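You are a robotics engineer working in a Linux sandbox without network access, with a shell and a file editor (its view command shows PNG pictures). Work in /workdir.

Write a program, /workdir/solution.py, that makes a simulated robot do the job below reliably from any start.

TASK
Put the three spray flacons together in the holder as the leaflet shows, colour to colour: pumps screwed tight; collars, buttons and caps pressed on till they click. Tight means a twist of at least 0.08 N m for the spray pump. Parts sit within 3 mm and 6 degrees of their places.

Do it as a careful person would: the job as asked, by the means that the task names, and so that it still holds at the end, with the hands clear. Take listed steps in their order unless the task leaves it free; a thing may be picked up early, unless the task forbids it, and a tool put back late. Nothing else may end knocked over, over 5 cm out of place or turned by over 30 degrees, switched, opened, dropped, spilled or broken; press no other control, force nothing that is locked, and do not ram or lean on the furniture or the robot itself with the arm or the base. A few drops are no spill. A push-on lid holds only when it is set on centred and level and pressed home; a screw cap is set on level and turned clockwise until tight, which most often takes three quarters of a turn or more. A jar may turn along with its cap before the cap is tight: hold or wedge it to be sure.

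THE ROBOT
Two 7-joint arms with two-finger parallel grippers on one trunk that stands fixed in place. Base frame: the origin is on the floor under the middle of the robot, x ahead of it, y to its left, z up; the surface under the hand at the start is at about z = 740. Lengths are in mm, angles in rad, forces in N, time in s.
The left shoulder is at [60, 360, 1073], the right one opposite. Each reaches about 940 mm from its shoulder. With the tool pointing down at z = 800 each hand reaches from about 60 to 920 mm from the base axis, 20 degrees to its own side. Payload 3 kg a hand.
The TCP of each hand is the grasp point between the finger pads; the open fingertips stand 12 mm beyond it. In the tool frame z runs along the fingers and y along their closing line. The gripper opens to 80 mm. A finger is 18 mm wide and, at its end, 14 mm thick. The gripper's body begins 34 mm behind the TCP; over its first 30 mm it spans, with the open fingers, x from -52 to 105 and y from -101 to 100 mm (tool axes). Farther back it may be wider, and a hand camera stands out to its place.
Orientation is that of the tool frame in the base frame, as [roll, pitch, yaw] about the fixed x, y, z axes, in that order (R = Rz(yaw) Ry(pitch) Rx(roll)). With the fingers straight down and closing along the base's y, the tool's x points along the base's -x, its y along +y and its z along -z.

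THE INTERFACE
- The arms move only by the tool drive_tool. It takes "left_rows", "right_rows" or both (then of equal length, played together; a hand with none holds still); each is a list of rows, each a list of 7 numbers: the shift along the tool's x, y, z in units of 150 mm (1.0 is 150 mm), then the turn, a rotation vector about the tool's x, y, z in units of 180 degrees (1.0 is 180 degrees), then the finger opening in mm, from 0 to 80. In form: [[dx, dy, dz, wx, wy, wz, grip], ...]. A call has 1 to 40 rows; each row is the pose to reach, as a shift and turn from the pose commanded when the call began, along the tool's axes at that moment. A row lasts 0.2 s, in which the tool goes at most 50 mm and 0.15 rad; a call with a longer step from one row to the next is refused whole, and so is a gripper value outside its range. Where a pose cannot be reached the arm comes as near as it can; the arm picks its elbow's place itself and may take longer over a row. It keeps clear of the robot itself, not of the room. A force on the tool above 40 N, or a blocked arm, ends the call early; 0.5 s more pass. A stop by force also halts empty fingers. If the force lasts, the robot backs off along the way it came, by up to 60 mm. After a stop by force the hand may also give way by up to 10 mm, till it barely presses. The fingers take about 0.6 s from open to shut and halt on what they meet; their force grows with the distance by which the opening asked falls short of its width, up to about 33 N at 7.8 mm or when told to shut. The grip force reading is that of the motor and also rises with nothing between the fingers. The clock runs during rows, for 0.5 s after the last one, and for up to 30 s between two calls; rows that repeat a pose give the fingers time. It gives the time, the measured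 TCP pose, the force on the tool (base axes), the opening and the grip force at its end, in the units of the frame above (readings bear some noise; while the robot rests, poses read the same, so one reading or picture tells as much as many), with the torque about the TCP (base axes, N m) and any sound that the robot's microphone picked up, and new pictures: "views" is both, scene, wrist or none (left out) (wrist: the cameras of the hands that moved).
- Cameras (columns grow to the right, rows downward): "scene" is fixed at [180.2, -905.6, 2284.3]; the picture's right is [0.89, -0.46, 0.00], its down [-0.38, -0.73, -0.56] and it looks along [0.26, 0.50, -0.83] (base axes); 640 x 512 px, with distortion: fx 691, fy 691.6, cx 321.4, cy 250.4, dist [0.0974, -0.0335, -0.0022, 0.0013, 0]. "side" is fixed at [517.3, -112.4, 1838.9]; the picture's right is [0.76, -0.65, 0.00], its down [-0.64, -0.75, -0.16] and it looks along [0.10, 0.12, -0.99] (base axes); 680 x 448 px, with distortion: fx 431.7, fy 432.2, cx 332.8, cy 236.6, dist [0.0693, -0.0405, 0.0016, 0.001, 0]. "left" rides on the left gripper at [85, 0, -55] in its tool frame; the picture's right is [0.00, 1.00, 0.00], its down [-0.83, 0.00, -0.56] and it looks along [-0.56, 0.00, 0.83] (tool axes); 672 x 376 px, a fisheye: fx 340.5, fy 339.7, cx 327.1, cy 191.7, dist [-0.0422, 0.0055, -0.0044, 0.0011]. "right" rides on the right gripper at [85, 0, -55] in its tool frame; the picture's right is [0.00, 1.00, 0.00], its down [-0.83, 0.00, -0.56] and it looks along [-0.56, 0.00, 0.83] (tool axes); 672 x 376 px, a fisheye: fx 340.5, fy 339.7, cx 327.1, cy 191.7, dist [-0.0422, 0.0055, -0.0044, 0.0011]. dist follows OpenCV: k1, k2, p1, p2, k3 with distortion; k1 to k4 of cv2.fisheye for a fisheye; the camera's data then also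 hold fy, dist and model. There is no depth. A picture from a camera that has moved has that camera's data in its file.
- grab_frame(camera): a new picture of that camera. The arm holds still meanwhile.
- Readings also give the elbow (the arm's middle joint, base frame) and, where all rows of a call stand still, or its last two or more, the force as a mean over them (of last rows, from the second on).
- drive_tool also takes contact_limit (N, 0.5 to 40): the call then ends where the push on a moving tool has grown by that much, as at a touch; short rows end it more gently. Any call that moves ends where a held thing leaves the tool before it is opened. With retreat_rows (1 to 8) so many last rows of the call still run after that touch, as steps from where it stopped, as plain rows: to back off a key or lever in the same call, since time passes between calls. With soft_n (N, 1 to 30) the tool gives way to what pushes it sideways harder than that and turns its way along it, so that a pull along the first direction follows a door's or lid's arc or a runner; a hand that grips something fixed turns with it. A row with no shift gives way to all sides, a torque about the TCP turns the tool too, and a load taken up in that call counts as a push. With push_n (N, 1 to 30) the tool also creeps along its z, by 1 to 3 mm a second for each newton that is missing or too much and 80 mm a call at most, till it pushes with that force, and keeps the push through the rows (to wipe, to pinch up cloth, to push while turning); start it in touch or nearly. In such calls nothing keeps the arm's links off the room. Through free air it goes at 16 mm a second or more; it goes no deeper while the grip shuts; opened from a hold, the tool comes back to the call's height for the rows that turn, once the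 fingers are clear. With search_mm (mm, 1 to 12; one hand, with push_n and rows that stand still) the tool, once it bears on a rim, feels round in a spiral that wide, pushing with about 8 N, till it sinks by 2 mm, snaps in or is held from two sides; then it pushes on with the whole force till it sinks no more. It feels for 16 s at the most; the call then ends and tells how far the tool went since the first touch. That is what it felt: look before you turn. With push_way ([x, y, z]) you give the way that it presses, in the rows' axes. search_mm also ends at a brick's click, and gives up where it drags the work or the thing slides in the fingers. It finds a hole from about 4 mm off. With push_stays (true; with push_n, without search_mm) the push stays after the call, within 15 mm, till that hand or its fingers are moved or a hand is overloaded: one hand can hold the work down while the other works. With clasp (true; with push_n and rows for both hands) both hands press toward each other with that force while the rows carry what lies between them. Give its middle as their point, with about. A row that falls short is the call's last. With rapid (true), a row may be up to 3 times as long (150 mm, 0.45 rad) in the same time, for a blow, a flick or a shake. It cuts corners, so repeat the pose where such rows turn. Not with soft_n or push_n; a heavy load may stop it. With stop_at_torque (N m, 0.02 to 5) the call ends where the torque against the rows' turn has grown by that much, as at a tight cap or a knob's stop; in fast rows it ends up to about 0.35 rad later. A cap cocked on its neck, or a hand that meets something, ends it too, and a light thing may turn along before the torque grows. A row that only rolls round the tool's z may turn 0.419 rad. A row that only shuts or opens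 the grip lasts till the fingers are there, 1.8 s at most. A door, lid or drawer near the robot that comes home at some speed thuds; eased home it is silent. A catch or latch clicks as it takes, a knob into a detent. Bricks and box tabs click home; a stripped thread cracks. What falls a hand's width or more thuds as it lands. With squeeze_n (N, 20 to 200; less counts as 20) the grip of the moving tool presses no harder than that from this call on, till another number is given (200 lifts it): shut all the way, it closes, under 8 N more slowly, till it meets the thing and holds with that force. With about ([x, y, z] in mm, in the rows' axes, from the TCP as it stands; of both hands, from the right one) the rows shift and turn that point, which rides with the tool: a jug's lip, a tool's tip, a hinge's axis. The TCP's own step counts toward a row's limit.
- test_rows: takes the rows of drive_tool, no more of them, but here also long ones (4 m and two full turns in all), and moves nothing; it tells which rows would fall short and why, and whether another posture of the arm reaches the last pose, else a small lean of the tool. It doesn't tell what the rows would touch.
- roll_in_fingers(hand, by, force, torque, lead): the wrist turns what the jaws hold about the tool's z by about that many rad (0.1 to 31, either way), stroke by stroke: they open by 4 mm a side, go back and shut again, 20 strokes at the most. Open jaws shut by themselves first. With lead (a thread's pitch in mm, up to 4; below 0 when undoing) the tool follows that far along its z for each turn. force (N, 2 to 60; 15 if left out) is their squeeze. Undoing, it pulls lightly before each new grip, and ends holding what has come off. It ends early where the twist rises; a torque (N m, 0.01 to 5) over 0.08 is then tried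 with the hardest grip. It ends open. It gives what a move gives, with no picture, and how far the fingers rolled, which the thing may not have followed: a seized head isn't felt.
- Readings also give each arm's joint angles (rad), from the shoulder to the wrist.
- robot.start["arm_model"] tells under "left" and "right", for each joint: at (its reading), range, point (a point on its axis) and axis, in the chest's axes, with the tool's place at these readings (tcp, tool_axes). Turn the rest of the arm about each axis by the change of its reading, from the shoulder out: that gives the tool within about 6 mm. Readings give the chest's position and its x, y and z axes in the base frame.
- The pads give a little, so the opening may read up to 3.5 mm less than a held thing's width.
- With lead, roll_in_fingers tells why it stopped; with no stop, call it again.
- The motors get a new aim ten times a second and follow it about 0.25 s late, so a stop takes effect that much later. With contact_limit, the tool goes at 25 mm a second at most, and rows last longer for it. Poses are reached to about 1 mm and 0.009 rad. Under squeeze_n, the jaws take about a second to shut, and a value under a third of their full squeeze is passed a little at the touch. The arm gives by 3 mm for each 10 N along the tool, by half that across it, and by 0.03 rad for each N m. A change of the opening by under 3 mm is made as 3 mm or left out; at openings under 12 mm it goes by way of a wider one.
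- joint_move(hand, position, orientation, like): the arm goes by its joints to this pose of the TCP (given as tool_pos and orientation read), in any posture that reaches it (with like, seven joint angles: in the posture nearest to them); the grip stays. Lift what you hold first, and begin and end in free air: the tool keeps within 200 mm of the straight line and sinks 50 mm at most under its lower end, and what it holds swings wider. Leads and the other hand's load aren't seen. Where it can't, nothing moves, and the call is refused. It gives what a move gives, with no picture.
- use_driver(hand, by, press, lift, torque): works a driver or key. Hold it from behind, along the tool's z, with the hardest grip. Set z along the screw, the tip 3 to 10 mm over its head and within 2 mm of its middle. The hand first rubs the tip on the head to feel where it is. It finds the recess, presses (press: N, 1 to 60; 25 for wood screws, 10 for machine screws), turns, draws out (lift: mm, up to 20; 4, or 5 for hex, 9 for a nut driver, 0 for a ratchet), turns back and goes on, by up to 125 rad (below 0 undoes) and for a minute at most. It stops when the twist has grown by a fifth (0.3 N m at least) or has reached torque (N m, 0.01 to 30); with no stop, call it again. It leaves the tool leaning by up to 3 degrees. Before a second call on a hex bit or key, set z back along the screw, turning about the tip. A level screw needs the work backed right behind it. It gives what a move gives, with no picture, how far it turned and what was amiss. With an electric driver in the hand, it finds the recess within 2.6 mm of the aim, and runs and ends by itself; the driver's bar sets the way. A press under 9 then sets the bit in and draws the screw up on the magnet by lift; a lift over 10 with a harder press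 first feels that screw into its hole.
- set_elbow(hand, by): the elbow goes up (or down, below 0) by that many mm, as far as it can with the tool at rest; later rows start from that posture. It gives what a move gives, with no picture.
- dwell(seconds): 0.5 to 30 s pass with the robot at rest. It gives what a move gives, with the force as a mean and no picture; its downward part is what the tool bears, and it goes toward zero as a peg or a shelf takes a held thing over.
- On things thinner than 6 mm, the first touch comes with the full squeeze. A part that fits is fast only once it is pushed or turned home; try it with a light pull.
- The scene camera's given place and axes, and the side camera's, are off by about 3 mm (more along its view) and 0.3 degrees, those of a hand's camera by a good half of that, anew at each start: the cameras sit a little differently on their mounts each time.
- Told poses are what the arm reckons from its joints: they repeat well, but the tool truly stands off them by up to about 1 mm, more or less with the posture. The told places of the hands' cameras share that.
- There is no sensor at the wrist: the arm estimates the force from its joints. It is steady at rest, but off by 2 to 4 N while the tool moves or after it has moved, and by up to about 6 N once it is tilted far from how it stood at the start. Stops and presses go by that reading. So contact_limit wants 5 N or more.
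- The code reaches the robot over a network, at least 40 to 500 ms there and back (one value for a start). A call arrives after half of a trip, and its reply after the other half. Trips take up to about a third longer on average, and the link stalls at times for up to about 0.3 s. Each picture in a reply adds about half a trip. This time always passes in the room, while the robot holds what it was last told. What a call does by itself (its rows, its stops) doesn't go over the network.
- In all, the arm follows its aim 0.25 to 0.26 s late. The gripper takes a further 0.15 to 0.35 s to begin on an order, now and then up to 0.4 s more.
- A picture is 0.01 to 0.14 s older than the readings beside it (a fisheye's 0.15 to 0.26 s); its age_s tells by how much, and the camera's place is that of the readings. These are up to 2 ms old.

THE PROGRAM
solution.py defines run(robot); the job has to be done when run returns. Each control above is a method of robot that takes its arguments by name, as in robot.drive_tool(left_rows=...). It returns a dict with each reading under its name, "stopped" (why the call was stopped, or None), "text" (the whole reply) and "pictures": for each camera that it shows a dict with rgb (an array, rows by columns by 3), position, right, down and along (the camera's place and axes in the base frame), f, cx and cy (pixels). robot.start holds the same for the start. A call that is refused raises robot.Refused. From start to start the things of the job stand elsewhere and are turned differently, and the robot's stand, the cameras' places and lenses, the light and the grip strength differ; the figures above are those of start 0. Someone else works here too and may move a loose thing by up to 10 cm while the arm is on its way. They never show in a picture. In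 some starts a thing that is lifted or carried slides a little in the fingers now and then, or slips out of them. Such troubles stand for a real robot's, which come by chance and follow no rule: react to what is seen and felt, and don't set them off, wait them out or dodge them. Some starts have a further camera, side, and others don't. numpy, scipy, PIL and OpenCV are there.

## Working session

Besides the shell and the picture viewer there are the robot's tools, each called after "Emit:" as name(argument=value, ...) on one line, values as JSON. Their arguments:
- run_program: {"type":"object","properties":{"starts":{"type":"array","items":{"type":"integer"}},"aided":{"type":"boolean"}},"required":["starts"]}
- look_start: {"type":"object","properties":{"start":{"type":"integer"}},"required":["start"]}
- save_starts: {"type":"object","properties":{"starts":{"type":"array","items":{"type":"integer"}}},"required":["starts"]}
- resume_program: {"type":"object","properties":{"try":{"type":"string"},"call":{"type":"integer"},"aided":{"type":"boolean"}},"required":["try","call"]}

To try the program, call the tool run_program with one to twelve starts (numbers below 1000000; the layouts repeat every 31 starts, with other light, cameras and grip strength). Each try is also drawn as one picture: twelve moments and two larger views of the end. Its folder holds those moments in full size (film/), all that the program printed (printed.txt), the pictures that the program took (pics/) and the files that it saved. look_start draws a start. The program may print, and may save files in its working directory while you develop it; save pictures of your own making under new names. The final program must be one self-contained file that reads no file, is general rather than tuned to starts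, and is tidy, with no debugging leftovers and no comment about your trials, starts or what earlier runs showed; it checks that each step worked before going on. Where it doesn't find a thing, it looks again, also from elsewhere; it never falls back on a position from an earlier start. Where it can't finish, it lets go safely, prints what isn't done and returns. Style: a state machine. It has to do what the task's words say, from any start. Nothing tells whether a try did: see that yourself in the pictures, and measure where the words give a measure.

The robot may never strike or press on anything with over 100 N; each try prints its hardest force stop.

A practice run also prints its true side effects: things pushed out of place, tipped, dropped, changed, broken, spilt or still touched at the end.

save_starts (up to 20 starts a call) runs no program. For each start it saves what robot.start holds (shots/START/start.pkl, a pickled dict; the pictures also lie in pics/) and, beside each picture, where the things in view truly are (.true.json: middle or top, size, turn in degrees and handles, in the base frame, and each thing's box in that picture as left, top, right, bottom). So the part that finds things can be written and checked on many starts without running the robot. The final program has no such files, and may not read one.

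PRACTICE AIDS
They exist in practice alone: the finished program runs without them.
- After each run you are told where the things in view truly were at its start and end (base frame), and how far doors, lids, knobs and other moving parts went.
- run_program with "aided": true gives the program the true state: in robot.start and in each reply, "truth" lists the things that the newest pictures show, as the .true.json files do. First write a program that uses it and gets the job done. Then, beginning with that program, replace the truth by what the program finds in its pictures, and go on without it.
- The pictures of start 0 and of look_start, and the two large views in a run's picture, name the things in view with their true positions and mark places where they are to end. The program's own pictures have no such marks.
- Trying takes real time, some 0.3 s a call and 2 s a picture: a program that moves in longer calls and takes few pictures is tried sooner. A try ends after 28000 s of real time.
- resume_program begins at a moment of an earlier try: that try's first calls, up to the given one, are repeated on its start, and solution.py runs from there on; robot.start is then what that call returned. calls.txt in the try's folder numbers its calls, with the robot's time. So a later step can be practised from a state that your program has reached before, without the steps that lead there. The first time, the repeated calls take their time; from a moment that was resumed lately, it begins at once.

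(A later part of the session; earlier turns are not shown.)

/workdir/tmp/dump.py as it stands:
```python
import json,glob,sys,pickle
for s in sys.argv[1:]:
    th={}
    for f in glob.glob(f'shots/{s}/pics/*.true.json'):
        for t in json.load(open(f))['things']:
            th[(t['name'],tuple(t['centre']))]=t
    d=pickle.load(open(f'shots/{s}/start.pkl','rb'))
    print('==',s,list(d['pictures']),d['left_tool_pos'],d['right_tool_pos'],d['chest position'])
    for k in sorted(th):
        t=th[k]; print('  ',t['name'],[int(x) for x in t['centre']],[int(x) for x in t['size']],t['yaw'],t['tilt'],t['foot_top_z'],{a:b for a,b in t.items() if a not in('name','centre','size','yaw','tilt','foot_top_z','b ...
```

View /workdir/tmp/m.png

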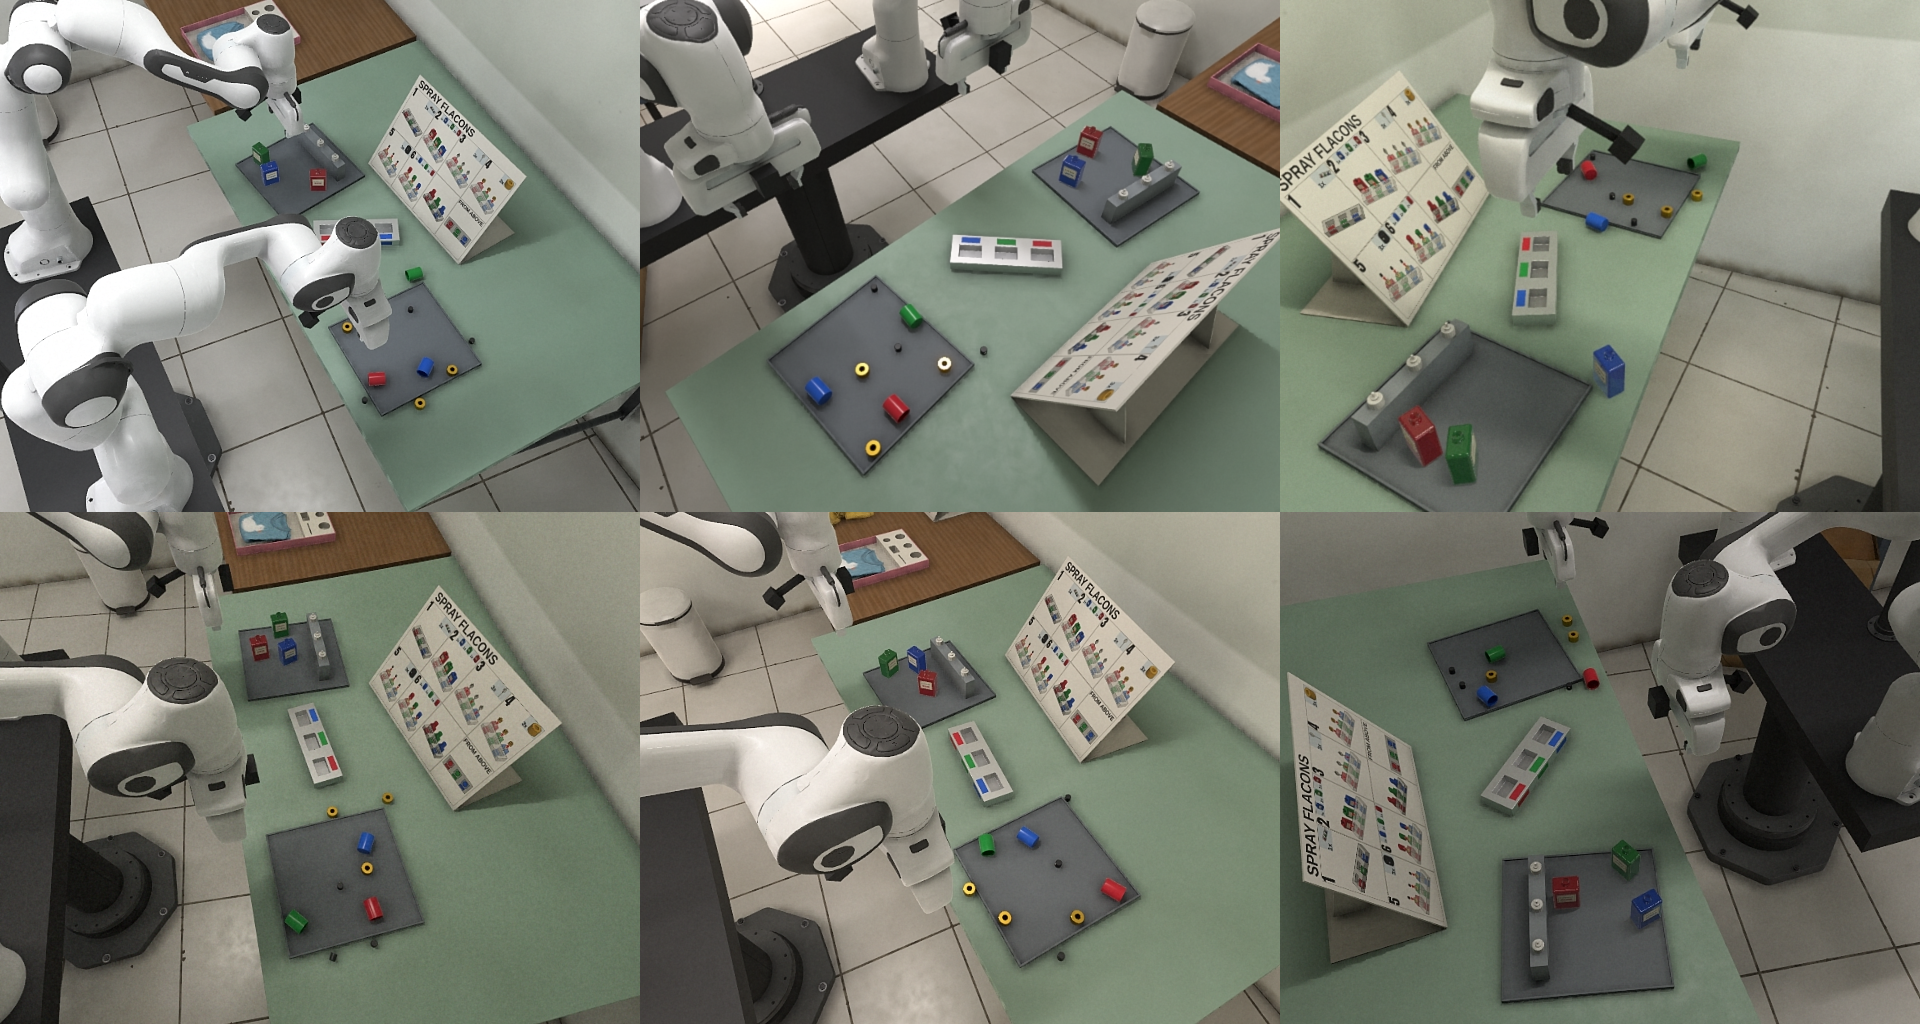

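View /workdir/tmp/leaf.png

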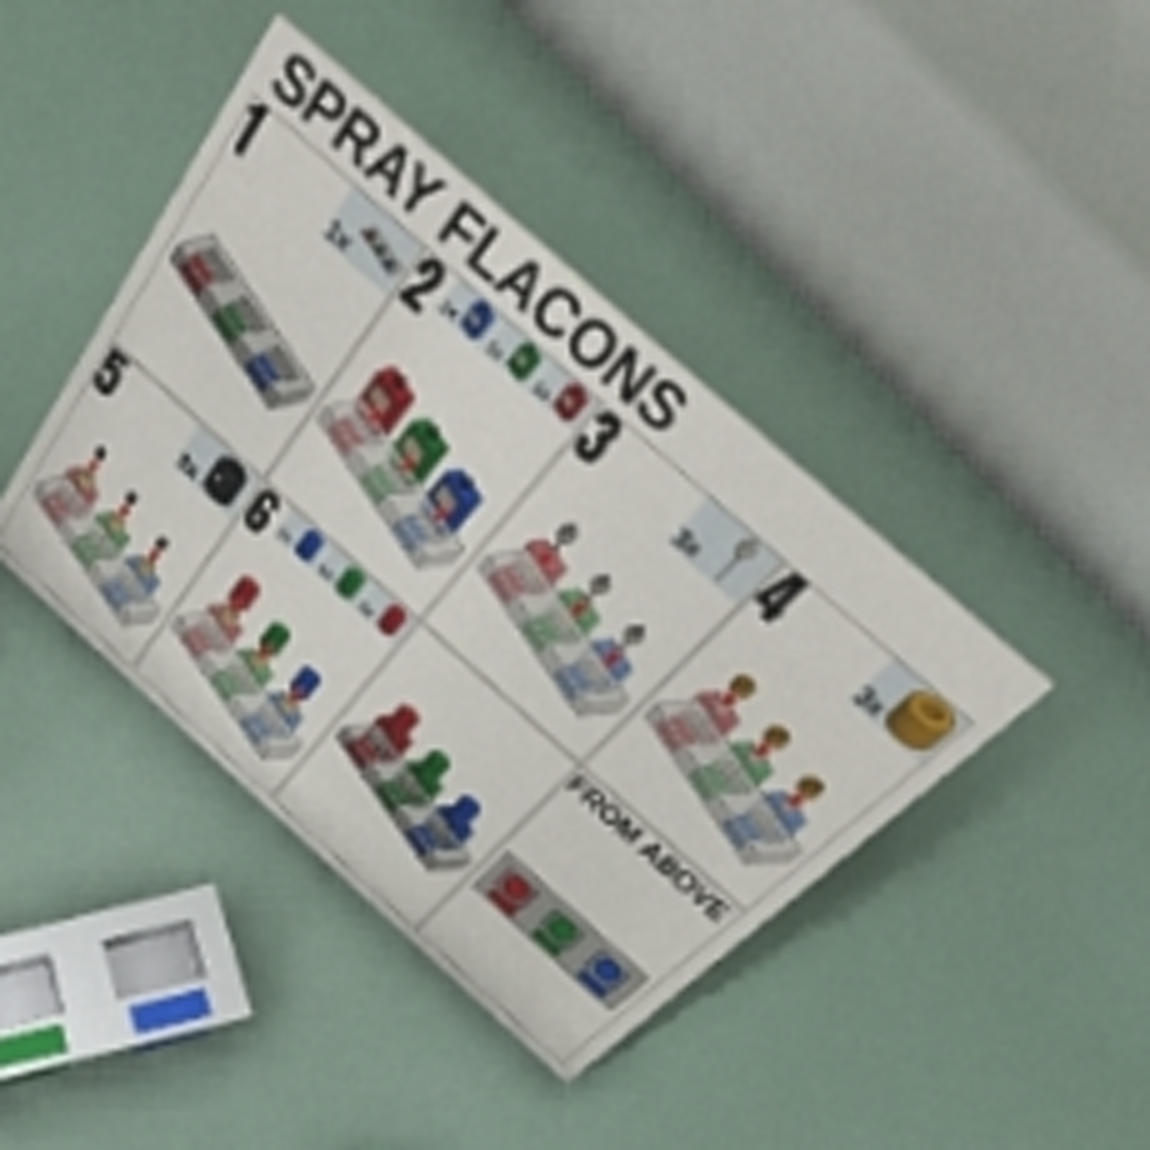

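```bash
cd /workdir; cat > tmp/stat.py <<'E'
import json,glob,sys,pickle,numpy as np
import collections
allt=collections.defaultdict(list)
for s in list(range(34))+[62]:
    th={}
    for f in glob.glob(f'shots/{s}/pics/*.true.json'):
        for t in json.load(open(f))['things']:
            th[(t['name'],tuple(t['centre']))]=t
    d=pickle.load(open(f'shots/{s}/start.pkl','rb'))
    o=[]
    for k in sorted(th):
        t=th[k]
        allt[t['name'].replace('red ','').replace('green ','').replace('blue ','')].append(t['centre']+[t['yaw'],t['tilt']])
        if t['name']=='flacon holder': h=t
        if ('cap' in t['name'] and t['tilt']!=90) or ('cap' not in t['name'] and t['tilt']!=0): o.append((t['name'],t['tilt'],t['centre']))
    print(s,len(th),list(d['pictures'])[3:],d['left_tool_pos'],d['right_tool_pos'],h['centre'],h['yaw'],o)
for k,v in allt.items():
    v=np.array(v); print(k,v.min(0),v.max(0), collections.Counter(v[:,2]))
E
python3 tmp/stat.py; python3 tmp/dump.py 0 31 62
```

```text
0 16 ['side'] [655.2, 228.7, 1046.1] [528.5, -352.9, 1089.0] [764.0, 19.0, 753.0] -26.0 []
1 16 ['side'] [507.2, 241.6, 1033.9] [499.9, -210.5, 1028.9] [701.0, 140.0, 753.0] -135.0 []
2 16 ['side'] [629.4, 239.4, 1092.7] [592.9, -280.6, 1069.8] [764.0, 50.0, 753.0] 113.0 []
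3 16 ['side'] [608.2, 209.6, 1040.5] [580.6, -225.6, 1035.8] [775.0, 11.0, 753.0] 94.0 [('black push button', 90, [697.0, -473.0, 747.0])]
4 16 ['side'] [571.6, 239.2, 1060.7] [494.6, -296.1, 1028.7] [772.0, -24.0, 753.0] -96.0 []
5 16 ['side'] [516.5, 347.8, 1026.6] [604.1, -104.4, 1022.3] [741.0, 145.0, 753.0] -135.0 []
6 16 ['side'] [580.5, 217.5, 1014.2] [537.0, -301.3, 1013.1] [712.0, -11.0, 753.0] 142.0 [('black push button', 90, [836.0, -171.0, 746.0])]
7 16 ['side'] [582.7, 109.7, 1064.1] [449.8, -317.7, 992.2] [734.0, -50.0, 753.0] -78.0 []
8 16 ['side'] [605.6, 226.6, 986.2] [626.6, -273.6, 1037.0] [698.0, 64.0, 753.0] 40.0 []
9 16 ['side'] [536.3, 342.5, 1070.9] [541.4, -130.3, 1026.6] [668.0, 145.0, 753.0] 123.0 []
10 16 ['side'] [621.3, 271.7, 1068.6] [580.1, -149.2, 1075.7] [763.0, 46.0, 753.0] 52.0 []
11 16 ['side'] [358.3, 655.8, 1024.3] [605.8, -256.6, 1002.3] [713.0, 106.0, 753.0] -9.0 []
12 16 ['side'] [634.5, 245.8, 1013.8] [433.7, -288.5, 1087.4] [714.0, -54.0, 753.0] -113.0 []
13 16 ['side'] [526.1, 213.2, 1092.2] [462.2, -285.7, 1052.7] [714.0, 20.0, 753.0] -47.0 []
14 16 ['side'] [669.2, 161.8, 1066.8] [591.6, -310.7, 985.4] [753.0, -44.0, 753.0] -178.0 []
15 16 ['side'] [574.9, 256.3, 1020.9] [493.7, -186.1, 1086.1] [760.0, 33.0, 753.0] -161.0 []
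16 16 ['side'] [527.3, 157.4, 1080.7] [609.8, -247.2, 1039.1] [745.0, 55.0, 753.0] 11.0 []
17 16 ['side'] [512.5, 124.0, 1019.9] [529.2, -267.1, 1074.2] [736.0, -26.0, 753.0] 169.0 []
18 16 ['side'] [582.6, 186.4, 998.3] [604.9, -316.3, 994.6] [682.0, 10.0, 753.0] 39.0 []
19 16 ['side'] [605.9, 320.7, 989.1] [523.5, -153.2, 1035.1] [690.0, 217.0, 753.0] -168.0 []
20 16 ['side'] [570.2, 224.4, 990.5] [622.7, -299.4, 1077.2] [702.0, 37.0, 753.0] 72.0 []
21 16 ['side'] [636.7, 252.3, 1020.7] [559.1, -264.1, 1077.1] [777.0, 51.0, 753.0] 38.0 []
22 16 ['side'] [549.8, 293.0, 1036.2] [617.7, -186.3, 1083.2] [806.0, 79.0, 753.0] 146.0 []
23 16 ['side'] [605.9, 294.3, 1048.0] [628.7, -282.4, 1053.0] [756.0, 55.0, 753.0] -21.0 []
24 16 ['side'] [509.9, 321.4, 1032.9] [636.9, -202.9, 997.8] [716.0, 136.0, 753.0] 43.0 []
25 16 ['side'] [497.2, 160.7, 1070.6] [469.5, -220.2, 1020.4] [686.0, 37.0, 753.0] 130.0 [('black push button', 90, [536.0, -170.0, 746.0])]
26 16 ['side'] [550.6, 125.5, 1000.8] [473.1, -290.8, 1026.7] [722.0, -39.0, 753.0] -152.0 []
27 16 ['side'] [579.5, 224.7, 1062.5] [521.6, -174.6, 1056.2] [794.0, 34.0, 753.0] 95.0 []
28 16 ['side'] [569.1, 224.0, 988.7] [607.7, -178.9, 1068.4] [752.0, 127.0, 753.0] 142.0 [('black push button', 90, [531.0, -237.0, 746.0])]
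29 16 ['side'] [611.8, 174.9, 1081.4] [476.2, -200.6, 1010.3] [740.0, 42.0, 753.0] -82.0 [('black push button', 90, [532.0, -205.0, 746.0])]
30 16 ['side'] [606.5, 252.3, 1053.2] [462.7, -258.5, 1008.2] [759.0, 76.0, 753.0] 19.0 []
31 16 ['side'] [633.9, 150.9, 1007.7] [565.8, -296.8, 987.8] [764.0, 19.0, 753.0] -26.0 []
32 16 ['side'] [458.6, 283.0, 994.1] [613.7, -235.9, 998.9] [701.0, 140.0, 753.0] -135.0 []
33 16 ['side'] [544.6, 282.6, 1082.4] [481.0, -217.2, 1071.2] [764.0, 50.0, 753.0] 113.0 []
62 16 ['side'] [528.4, 167.2, 1031.9] [517.5, -255.9, 1056.9] [764.0, 19.0, 753.0] -26.0 []
black push button [ 531. -524.  746. -173.    0.] [903. -42. 753. 173.  90.] Counter({np.float64(753.0): 63, np.float64(747.0): 38, np.float64(746.0): 4})
flacon [ 559.  100.  777. -176.    0.] [862. 553. 783. 175.   0.] Counter({np.float64(783.0): 98, np.float64(777.0): 7})
flacon cap [ 549. -479.  754. -176.   90.] [949. -26. 761. 179.  90.] Counter({np.float64(761.0): 77, np.float64(755.0): 20, np.float64(754.0): 8})
flacon holder [ 668.  -54.  753. -178.    0.] [806. 217. 753. 169.   0.] Counter({np.float64(753.0): 35})
gold collar [ 544. -514.  748. -178.    0.] [910. -34. 754. 177.   0.] Counter({np.float64(754.0): 78, np.float64(748.0): 27})
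spray pump [ 774.  163.  790. -107.    0.] [871. 550. 790. -73.   0.] Counter({np.float64(790.0): 105})
== 0 ['scene', 'right', 'left', 'side'] [655.2, 228.7, 1046.1] [528.5, -352.9, 1089.0] [0.2, -0.0, 1073.1]
   black push button [548, -404, 747] [13, 13, 14] -11.0 0 [740.0, 753.0] 
   black push button [769, -252, 753] [13, 13, 14] 80.0 0 [746.0, 759.0] 
   black push button [857, -393, 747] [13, 13, 14] -23.0 0 [740.0, 753.0] 
   blue flacon [641, 300, 783] [46, 30, 75] -6.0 0 [746.0, 821.0] 
   blue flacon cap [713, -405, 761] [30, 30, 38] 55.0 90 [746.0, 776.0] 
   flacon holder [764, 19, 753] [230, 72, 26] -26.0 0 [740.0, 766.0] 
   gold collar [602, -223, 754] [24, 24, 16] -21.0 0 [746.0, 762.0] 
   gold collar [656, -472, 748] [24, 24, 16] -138.0 0 [740.0, 756.0] 
   gold collar [766, -439, 754] [24, 24, 16] -34.0 0 [746.0, 762.0] 
   green flacon [647, 373, 783] [46, 30, 75] -76.0 0 [746.0, 821.0] 
   green flacon cap [832, -167, 754] [30, 30, 38] 81.0 90 [733.0, 776.0] 
   red flacon [750, 214, 783] [46, 30, 75] 152.0 0 [746.0, 821.0] 
   red flacon cap [596, -376, 761] [30, 30, 38] 108.0 90 [746.0, 776.0] 
   spray pump [797, 376, 790] [20, 20, 78] -82.0 0 [751.0, 829.0] 
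   spray pump [807, 307, 790] [20, 20, 78] -82.0 0 [751.0, 829.0] 
   spray pump [818, 238, 790] [20, 20, 78] -82.0 0 [751.0, 829.0] 
== 31 ['scene', 'right', 'left', 'side'] [633.9, 150.9, 1007.7] [565.8, -296.8, 987.8] [0.1, 0.0, 1073.0]
   black push button [548, -404, 747] [13, 13, 14] -11.0 0 [740.0, 753.0] 
   black push button [769, -252, 753] [13, 13, 14] 80.0 0 [746.0, 759.0] 
   black push button [857, -393, 747] [13, 13, 14] -23.0 0 [740.0, 753.0] 
   blue flacon [641, 300, 783] [46, 30, 75] -6.0 0 [746.0, 821.0] 
   blue flacon cap [713, -405, 761] [30, 30, 38] 55.0 90 [746.0, 776.0] 
   flacon holder [764, 19, 753] [230, 72, 26] -26.0 0 [740.0, 766.0] 
   gold collar [602, -223, 754] [24, 24, 16] -21.0 0 [746.0, 762.0] 
   gold collar [656, -472, 748] [24, 24, 16] -138.0 0 [740.0, 756.0] 
   gold collar [766, -439, 754] [24, 24, 16] -34.0 0 [746.0, 762.0] 
   green flacon [647, 373, 783] [46, 30, 75] -76.0 0 [746.0, 821.0] 
   green flacon cap [832, -167, 754] [30, 30, 38] 81.0 90 [733.0, 776.0] 
   red flacon [750, 214, 783] [46, 30, 75] 152.0 0 [746.0, 821.0] 
   red flacon cap [596, -376, 761] [30, 30, 38] 108.0 90 [746.0, 776.0] 
   spray pump [797, 376, 790] [20, 20, 78] -82.0 0 [751.0, 829.0] 
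   spray pump [807, 307, 790] [20, 20, 78] -82.0 0 [751.0, 829.0] 
   spray pump [818, 238, 790] [20, 20, 78] -82.0 0 [751.0, 829.0] 
== 62 ['scene', 'right', 'left', 'side'] [528.4, 167.2, 1031.9] [517.5, -255.9, 1056.9] [0.1, -0.0, 1072.9]
   black push button [548, -404, 747] [13, 13, 14] -11.0 0 [740.0, 753.0] 
   black push button [769, -252, 753] [13, 13, 14] 80.0 0 [746.0, 759.0] 
   black push button [857, -394, 747] [13, 13, 14] -23.0 0 [740.0, 753.0] 
   blue flacon [641, 300, 783] [46, 30, 75] -6.0 0 [746.0, 821.0] 
   blue flacon cap [713, -405, 761] [30, 30, 38] 55.0 90 [746.0, 776.0] 
   flacon holder [764, 19, 753] [230, 72, 26] -26.0 0 [740.0, 766.0] 
   gold collar [602, -223, 754] [24, 24, 16] -21.0 0 [746.0, 762.0] 
   gold collar [656, -472, 748] [24, 24, 16] -138.0 0 [740.0, 756.0] 
   gold collar [766, -439, 754] [24, 24, 16] -34.0 0 [746.0, 762.0] 
   green flacon [647, 372, 783] [46, 30, 75] -76.0 0 [746.0, 821.0] 
   green flacon cap [832, -167, 754] [30, 30, 38] 81.0 90 [733.0, 776.0] 
   red flacon [750, 214, 783] [46, 30, 75] 152.0 0 [746.0, 821.0] 
   red flacon cap [596, -376, 761] [30, 30, 38] 108.0 90 [746.0, 776.0] 
   spray pump [798, 376, 790] [20, 20, 78] -82.0 0 [751.0, 829.0] 
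   spray pump [808, 307, 790] [20, 20, 78] -82.0 0 [751.0, 829.0] 
   spray pump [818, 238, 790] [20, 20, 78] -82.0 0 [751.0, 829.0] 
```

Emit:
look_start(start=7)

```text
time: 0.0
left_tool_pos: [582.7, 109.7, 1064.1]
left_orientation: [-3.141, 0.0, -3.141]
left_wrist_force: [0.0, 0.0, 0.0]
left_moment: [0.0, 0.0, 0.0]
left_grip_width: 79.9
left_gripper_force: 0.0
left_joint angles: [0.36, 0.101, 0.089, 1.96, -0.01, 1.08, 0.454]
left_elbow: [164.0, 312.8, 1379.0]
right_tool_pos: [449.8, -317.7, 992.2]
right_orientation: [-3.142, 0.002, 3.14]
right_wrist_force: [0.0, 0.0, 0.0]
right_moment: [0.0, 0.0, 0.0]
right_grip_width: 79.9
right_gripper_force: 0.1
right_joint angles: [0.028, -0.363, 0.084, 2.676, 0.04, 0.827, 0.08]
right_elbow: [24.0, -353.8, 1398.1]
chest position: [0.0, 0.2, 1072.9]
chest axes: [[1.0, -0.0004, 0.0], [0.0004, 1.0, 0.0], [0.0, 0.0, 1.0]]
pictures: runs/003_start7/pics/000_scene.png, runs/003_start7/pics/000_right.png, runs/003_start7/pics/000_left.png, runs/003_start7/pics/000_side.png
```

```bash
cd /workdir; mkdir -p exp; cat > exp/lib.py <<'E'
import numpy as np, cv2, json, pickle
from scipy.spatial.transform import Rotation as Rot
np.set_printoptions(precision=2, suppress=True, linewidth=200)
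def Rz(a): return Rot.from_rotvec([0,0,a]).as_matrix()
def Ry(a): return Rot.from_rotvec([0,a,0]).as_matrix()
def Rx(a): return Rot.from_rotvec([a,0,0]).as_matrix()
DOWN=np.diag([-1.,1,-1])
D=np.pi/180
def ori(yaw=0,tilt=0):
    """tilt>0: fingers point away from camera side (camera side lower)"""
    return Rz(yaw)@Ry(-tilt)@DOWN
CAM=np.array([85.,0,-55])
class B:
    def __init__(s,robot):
        s.r=robot; s.last=dict(robot.start); s.g={h:s.last[h+'_grip_width'] for h in('left','right')}
        s.truth=robot.start.get('truth')
    def up(s,o):
        s.last.update(o); return o
    def pose(s,h):
        return np.array(s.last[h+'_tool_pos']),Rot.from_euler('xyz',s.last[h+'_orientation']).as_matrix()
    def go(s,h,p=None,R=None,g=None,step=45,rstep=0.14,hold=0,**kw):
        p0,R0=s.pose(h)
        p=p0 if p is None else np.array(p,float); R=R0 if R is None else R
        if g is not None: s.g[h]=g
        d=R0.T@(p-p0); w=Rot.from_matrix(R0.T@R).as_rotvec()
        n=int(max(1,np.ceil(np.linalg.norm(d)/step),np.ceil(np.linalg.norm(w)/rstep)))
        n=min(n,40-hold)
        rows=[list(d*min(i,n)/n/150)+list(w*min(i,n)/n/np.pi)+[s.g[h]] for i in range(1,n+1+hold)]
        return s.up(s.r.drive_tool(**{h+'_rows':rows},**kw))
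    def grip(s,h,g,n=1,**kw):
        s.g[h]=g
        return s.up(s.r.drive_tool(**{h+'_rows':[[0]*6+[g]]*n},**kw))
    def jm(s,h,p,R,**kw):
        return s.up(s.r.joint_move(hand=h,position=list(map(float,p)),orientation=list(Rot.from_matrix(R).as_euler('xyz')),**kw))
    def pic(s,c):
        o=s.r.grab_frame(camera=c); return o['pictures'][c]
    def st(s,h,tag=''):
        l=s.last
        print(tag,'t',l['time'],h,l[h+'_tool_pos'],l[h+'_orientation'],'F',l[h+'_wrist_force'],'M',l[h+'_moment'],'w',l[h+'_grip_width'],l[h+'_gripper_force'],'stop',l['stopped'])
        extra=[x for x in l['text'].split('\n') if not x.startswith(('time','left_','right_','chest'))]
        if extra: print('    ',extra)
    def look(s,h,target,dist,yaw,tilt):
        R=ori(yaw,tilt); al=R@np.array([-0.56,0,0.83])
        p=np.array(target)-al*dist-R@CAM
        return p,R
E
cat > exp/e1.py <<'E'
def run(robot):
    b=B(robot)
    print(robot.start['truth'])
    def view(h,t,dist,yaw,tilt):
        p,R=b.look(h,t,dist,yaw*D,tilt*D)
        q,_=b.pose(h)
        if np.linalg.norm(p[:2]-q[:2])>30:
            b.go(h,[q[0],q[1],max(q[2],p[2],900)])
            b.go(h,[p[0],p[1],max(p[2],900)],R)
        b.go(h,p,R,contact_limit=None) if 0 else b.go(h,p,R)
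        b.st(h,str(t)); print(p)
        b.pic(h)
    b.go('right',[450,-400,1089])
    view('left',[960,120,830],250,-10,20)
    view('left',[960,0,830],250,-10,20)
    view('left',[764,19,766],200,0,0)
    view('left',[750,214,800],150,0,0)
    view('left',[750,214,800],150,90,0)
    view('left',[750,214,800],150,-90,0)
    view('left',[807,307,820],120,0,0)
    view('left',[641,300,800],150,0,0)
    view('left',[641,300,800],150,100,0)
    b.go('left',[500,300,1000],ori())
    view('right',[602,-223,754],120,0,0)
    view('right',[769,-252,753],120,0,0)
    view('right',[769,-252,753],120,90,0)
    view('right',[769,-252,753],120,-90,0)
    view('right',[713,-405,761],140,0,0)
    view('right',[713,-405,761],140,60,0)
    view('right',[596,-376,761],140,-70,0)
    view('right',[596,-376,761],140,100,0)
    b.go('right',[596,-376,1000])
    b.go('right',[500,-100,900],ori())
    b.go('left',[500,150,1080],ori(-90*D,20*D))
    b.pic('left')
    b.go('right',[500,-100,900],ori(-90*D))
    b.pic('left')
    b.pic('scene'); b.pic('side')
E
cat exp/lib.py exp/e1.py > solution.py
```

```text
(no output)
```

Emit:
run_program(starts=[0], aided=true)

```text
start 0: the program ran to its end; ended at 90 s after 66 calls; force stops 0; side effects: none; picture: runs/004_start0/film.png
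truly, at the start (base frame, mm): flacon holder middle [764.0, 19.0, 753.0], turned -26.0 degrees; red flacon middle [750.0, 214.0, 783.0], turned 152.0 degrees; green flacon middle [647.0, 373.0, 783.0], turned -76.0 degrees; blue flacon middle [641.0, 300.0, 783.0], turned -6.0 degrees; spray pump middle [797.0, 376.0, 790.0], turned -82.0 degrees; gold collar middle [656.0, -472.0, 748.0], turned -138.0 degrees; black push button middle [548.0, -404.0, 747.0], turned -11.0 degrees; red flacon cap middle [596.0, -376.0, 761.0], turned 108.0 degrees; spray pump middle [807.0, 307.0, 790.0], turned -82.0 degrees; gold collar middle [602.0, -223.0, 754.0], turned -21.0 degrees; black push button middle [769.0, -252.0, 753.0], turned 80.0 degrees; green flacon cap middle [832.0, -167.0, 754.0], turned 81.0 degrees; spray pump middle [818.0, 238.0, 790.0], turned -82.0 degrees; gold collar middle [766.0, -439.0, 754.0], turned -34.0 degrees; black push button middle [857.0, -393.0, 747.0], turned -23.0 degrees; blue flacon cap middle [713.0, -405.0, 761.0], turned 55.0 degrees
truly, at the end (base frame, mm): flacon holder middle [764.0, 19.0, 753.0], turned -26.0 degrees; red flacon middle [750.0, 214.0, 783.0], turned 152.0 degrees; green flacon middle [647.0, 373.0, 783.0], turned -76.0 degrees; blue flacon middle [641.0, 300.0, 783.0], turned -6.0 degrees; spray pump middle [797.0, 376.0, 790.0], turned -82.0 degrees; gold collar middle [656.0, -472.0, 748.0], turned -138.0 degrees; black push button middle [548.0, -404.0, 747.0], turned -11.0 degrees; red flacon cap middle [596.0, -376.0, 761.0], turned 108.0 degrees; spray pump middle [807.0, 307.0, 790.0], turned -82.0 degrees; gold collar middle [602.0, -223.0, 754.0], turned -21.0 degrees; black push button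 middle [769.0, -252.0, 753.0], turned 80.0 degrees; green flacon cap middle [832.0, -167.0, 754.0], turned 81.0 degrees; spray pump middle [818.0, 238.0, 790.0], turned -82.0 degrees; gold collar middle [766.0, -439.0, 754.0], turned -34.0 degrees; black push button middle [857.0, -393.0, 747.0], turned -23.0 degrees; blue flacon cap middle [713.0, -405.0, 761.0], turned 55.0 degrees
-0.1, 0.2] M [-0.08, 0.16, -0.1] w 80.0 0.0 stop None
     ["left joints allow a turn about the tool's z of: [3.316, -2.269]"]
[824.8 307.  864.6]
[641, 300, 800] t 32.6 left [641.8, 300.4, 870.0] [-3.141, -0.009, 3.138] F [-0.8, -0.1, 0.8] M [-0.2, -0.1, -0.02] w 80.0 0.0 stop None
     ["left joints allow a turn about the tool's z of: [3.665, -2.618]"]
[642.  300.  869.5]
[641, 300, 800] t 36.1 left [641.3, 300.6, 869.1] [-3.14, -0.003, -1.389] F [-1.6, 0.2, -0.1] M [-0.17, -0.08, 0.06] w 80.0 0.0 stop None
     ["left joints allow a turn about the tool's z of: [6.109, -0.873]"]
[640.83 300.98 869.5 ]
[602, -223, 754] t 43.5 right [620.1, -223.2, 798.5] [3.14, 0.005, 3.142] F [-0.3, 0.2, -0.1] M [-0.04, -0.01, -0.08] w 80.0 0.0 stop None
     ["right joints allow a turn about the tool's z of: [2.443, -4.538]"]
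[ 619.8 -223.   798.6]
[769, -252, 753] t 47.7 right [788.0, -250.7, 798.6] [-3.142, 0.0, -3.142] F [-0.8, 0.1, -1.7] M [0.0, -0.01, -0.02] w 80.0 0.1 stop None
     ["right joints allow a turn about the tool's z of: [2.094, -4.189]"]
[ 786.8 -252.   797.6]
[769, -252, 753] t 50.9 right [768.0, -234.7, 797.1] [3.14, -0.002, -1.567] F [0.0, 0.0, -0.7] M [0.15, -0.02, -0.05] w 80.0 0.0 stop None
     ["right joints allow a turn about the tool's z of: [3.84, -2.618]"]
[ 769.  -234.2  797.6]
[769, -252, 753] t 58.8 right [768.7, -269.6, 797.8] [3.138, -0.001, 1.576] F [0.8, 1.9, -0.8] M [-0.24, 0.12, -0.01] w 80.0 0.0 stop None
     ["right joints allow a turn about the tool's z of: [0.698, -5.76]"]
[ 769.  -269.8  797.6]
[713, -405, 761] t 64.5 right [719.6, -405.0, 822.7] [-3.14, -0.002, 3.14] F [0.6, 1.6, 0.7] M [-0.17, 0.01, 0.06] w 80.0 0.1 stop None
     ["right joints allow a turn about the tool's z of: [2.618, -4.014]"]
[ 719.6 -405.   822.2]
[713, -405, 761] t 66.9 right [716.7, -399.6, 821.3] [-3.14, 0.002, -2.094] F [-1.0, 0.2, -2.0] M [0.0, -0.25, -0.05] w 80.0 0.1 stop None
     ["right joints allow a turn about the tool's z of: [3.665, -3.142]"]
[ 716.3  -399.28  822.2 ]
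[596, -376, 761] t 73.1 right [598.4, -382.8, 822.3] [-3.138, 0.0, 1.922] F [0.0, -0.2, 0.4] M [0.0, -0.03, 0.0] w 80.0 0.0 stop None
     ["right joints allow a turn about the tool's z of: [1.571, -5.585]"]
[ 598.26 -382.2   822.2 ]
[596, -376, 761] t 78.2 right [595.1, -369.8, 822.3] [-3.138, -0.002, -1.396] F [0.7, 0.9, -0.1] M [-0.07, -0.02, -0.05] w 80.0 0.1 stop None
     ["right joints allow a turn about the tool's z of: [4.538, -2.618]"]
[ 594.85 -369.5   822.2 ]
```

```bash
cd /workdir; ls runs/004_start0 runs/004_start0/pics | tr '\n' ' '; head -c 1500 runs/004_start0/printed.txt; echo; head -5 runs/004_start0/calls.txt; cat > tmp/mont.py <<'E'
import cv2,numpy as np,sys
def mont(files,out,cols=3,scale=1.0,crop=None,label=True):
    ims=[]
    for f in files:
        i=cv2.imread(f) if isinstance(f,str) else f
        if crop: i=i[crop[1]:crop[3],crop[0]:crop[2]]
        i=cv2.resize(i,None,fx=scale,fy=scale,interpolation=cv2.INTER_CUBIC if scale>1 else cv2.INTER_AREA)
        if label and isinstance(f,str): cv2.putText(i,f.split('/')[-1][:-4],(3,14),0,0.5,(0,255,255),1)
        ims.append(i)
    h=max(i.shape[0] for i in ims); w=max(i.shape[1] for i in ims)
    rows=(len(ims)+cols-1)//cols
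    M=np.zeros((rows*h,cols*w,3),np.uint8)
    for k,i in enumerate(ims): M[k//cols*h:k//cols*h+i.shape[0],k%cols*w:k%cols*w+i.shape[1]]=i
    cv2.imwrite(out,M)
if __name__=='__main__':
    import glob
    d=glob.glob('runs/'+sys.argv[1]+'*')[0]; out=sys.argv[2]; cols=int(sys.argv[3]); sc=float(sys.argv[4])
    crop=None if sys.argv[5]=='-' else [int(x) for x in sys.argv[5].split(',')]
    fs=[]
    for a in sys.argv[6:]:
        fs+=sorted(glob.glob(f'{d}/pics/{a}*.png'))
    mont(fs,'tmp/'+out+'.png',cols,sc,crop)
E
```

```text
runs/004_start0: calls.txt film film.png pics printed.txt solution.py  runs/004_start0/pics: 000_left.json 000_left.png 000_right.json 000_right.png 000_scene.json 000_scene.png 000_side.json 000_side.png 006_left.json 006_left.png 010_left.json 010_left.png 015_left.json 015_left.png 019_left.json 019_left.png 022_left.json 022_left.png 024_left.json 024_left.png 029_left.json 029_left.png 033_left.json 033_left.png 036_left.json 036_left.png 042_right.json 042_right.png 047_right.json 047_right.png 049_right.json 049_right.png 054_right.json 054_right.png 059_right.json 059_right.png 061_right.json 061_right.png 066_right.json 066_right.png 069_right.json 069_right.png 074_left.json 074_left.png 076_left.json 076_left.png 077_scene.json 077_scene.png 078_side.json 078_side.png [{'name': 'flacon holder', 'centre': [764.0, 19.0, 753.0], 'size': [230.0, 72.0, 26.0], 'yaw': -26.0, 'tilt': 0, 'foot_top_z': [740.0, 766.0]}, {'name': 'red flacon', 'centre': [750.0, 214.0, 783.0], 'size': [46.0, 30.0, 75.0], 'yaw': 152.0, 'tilt': 0, 'foot_top_z': [746.0, 821.0]}, {'name': 'green flacon', 'centre': [647.0, 373.0, 783.0], 'size': [46.0, 30.0, 75.0], 'yaw': -76.0, 'tilt': 0, 'foot_top_z': [746.0, 821.0]}, {'name': 'blue flacon', 'centre': [641.0, 300.0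, 783.0], 'size': [46.0, 30.0, 75.0], 'yaw': -6.0, 'tilt': 0, 'foot_top_z': [746.0, 821.0]}, {'name': 'spray pump', 'centre': [797.0, 376.0, 790.0], 'size': [20.0, 20.0, 78.0], 'yaw': -82.0, 'tilt': 0, 'foot_top_z': [751.0, 829.0]}, {'name': 'gold collar', 'centre': [656.0, -472.0, 748.0], 'size': [24.0, 24.0, 16.0], 'yaw': -138.0, 'tilt': 0, 'foot_top_z': [740.0, 756.0]}, {'name': 'black push button', 'centre': [548.0, -404.0, 747.0], 'size': [13.0, 13.0, 14.0], 'yaw': -11.0, 'tilt': 0, 'foot_top_z': [740.0, 753.0]}, {'name': 'red flacon cap', 'centre': [596.0, -376.0, 761.0], 'size': [30.0, 30.0, 38.0], 'yaw': 108.0, 'tilt': 90, 'foot_top_z': [746.0, 776.0]}, {'name': 'spray pump', 'centre': [807.0, 307.0, 790.0], 'size': [20.0, 20.0, 78.0], 'yaw': -82.0, 'tilt': 0, 'foot_top_z': [751.0, 829.0]}, {'name': 'gold collar', 'centre': [602.0, -223.0, 754.0], 'size': [24.0, 24.0, 16.0], 'yaw': -21.0, 'tilt': 0, 'foot_top_z': [746.0, 762.0]}, {'name': 'black push button', 'centre': [769.0, -252.0, 753.0], 'size': [13
1 1.2 s drive_tool
2 2.0 s drive_tool
3 4.6 s drive_tool
4 6.2 s drive_tool
5 6.3 s grab_frame
```

```bash
cd /workdir; python3 tmp/mont.py 004 a 2 1.4 - 006 010 015 019 022 024;  python3 tmp/mont.py 004 b 3 2.6 210,60,450,300 019 022 024 029 033 036; python3 tmp/mont.py 004 c 4 3 250,100,410,270 042 047 049 054 059 061 066 069; python3 tmp/mont.py 004 d 2 1.4 - 074 076 077 078
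```

```text
(no output)
```

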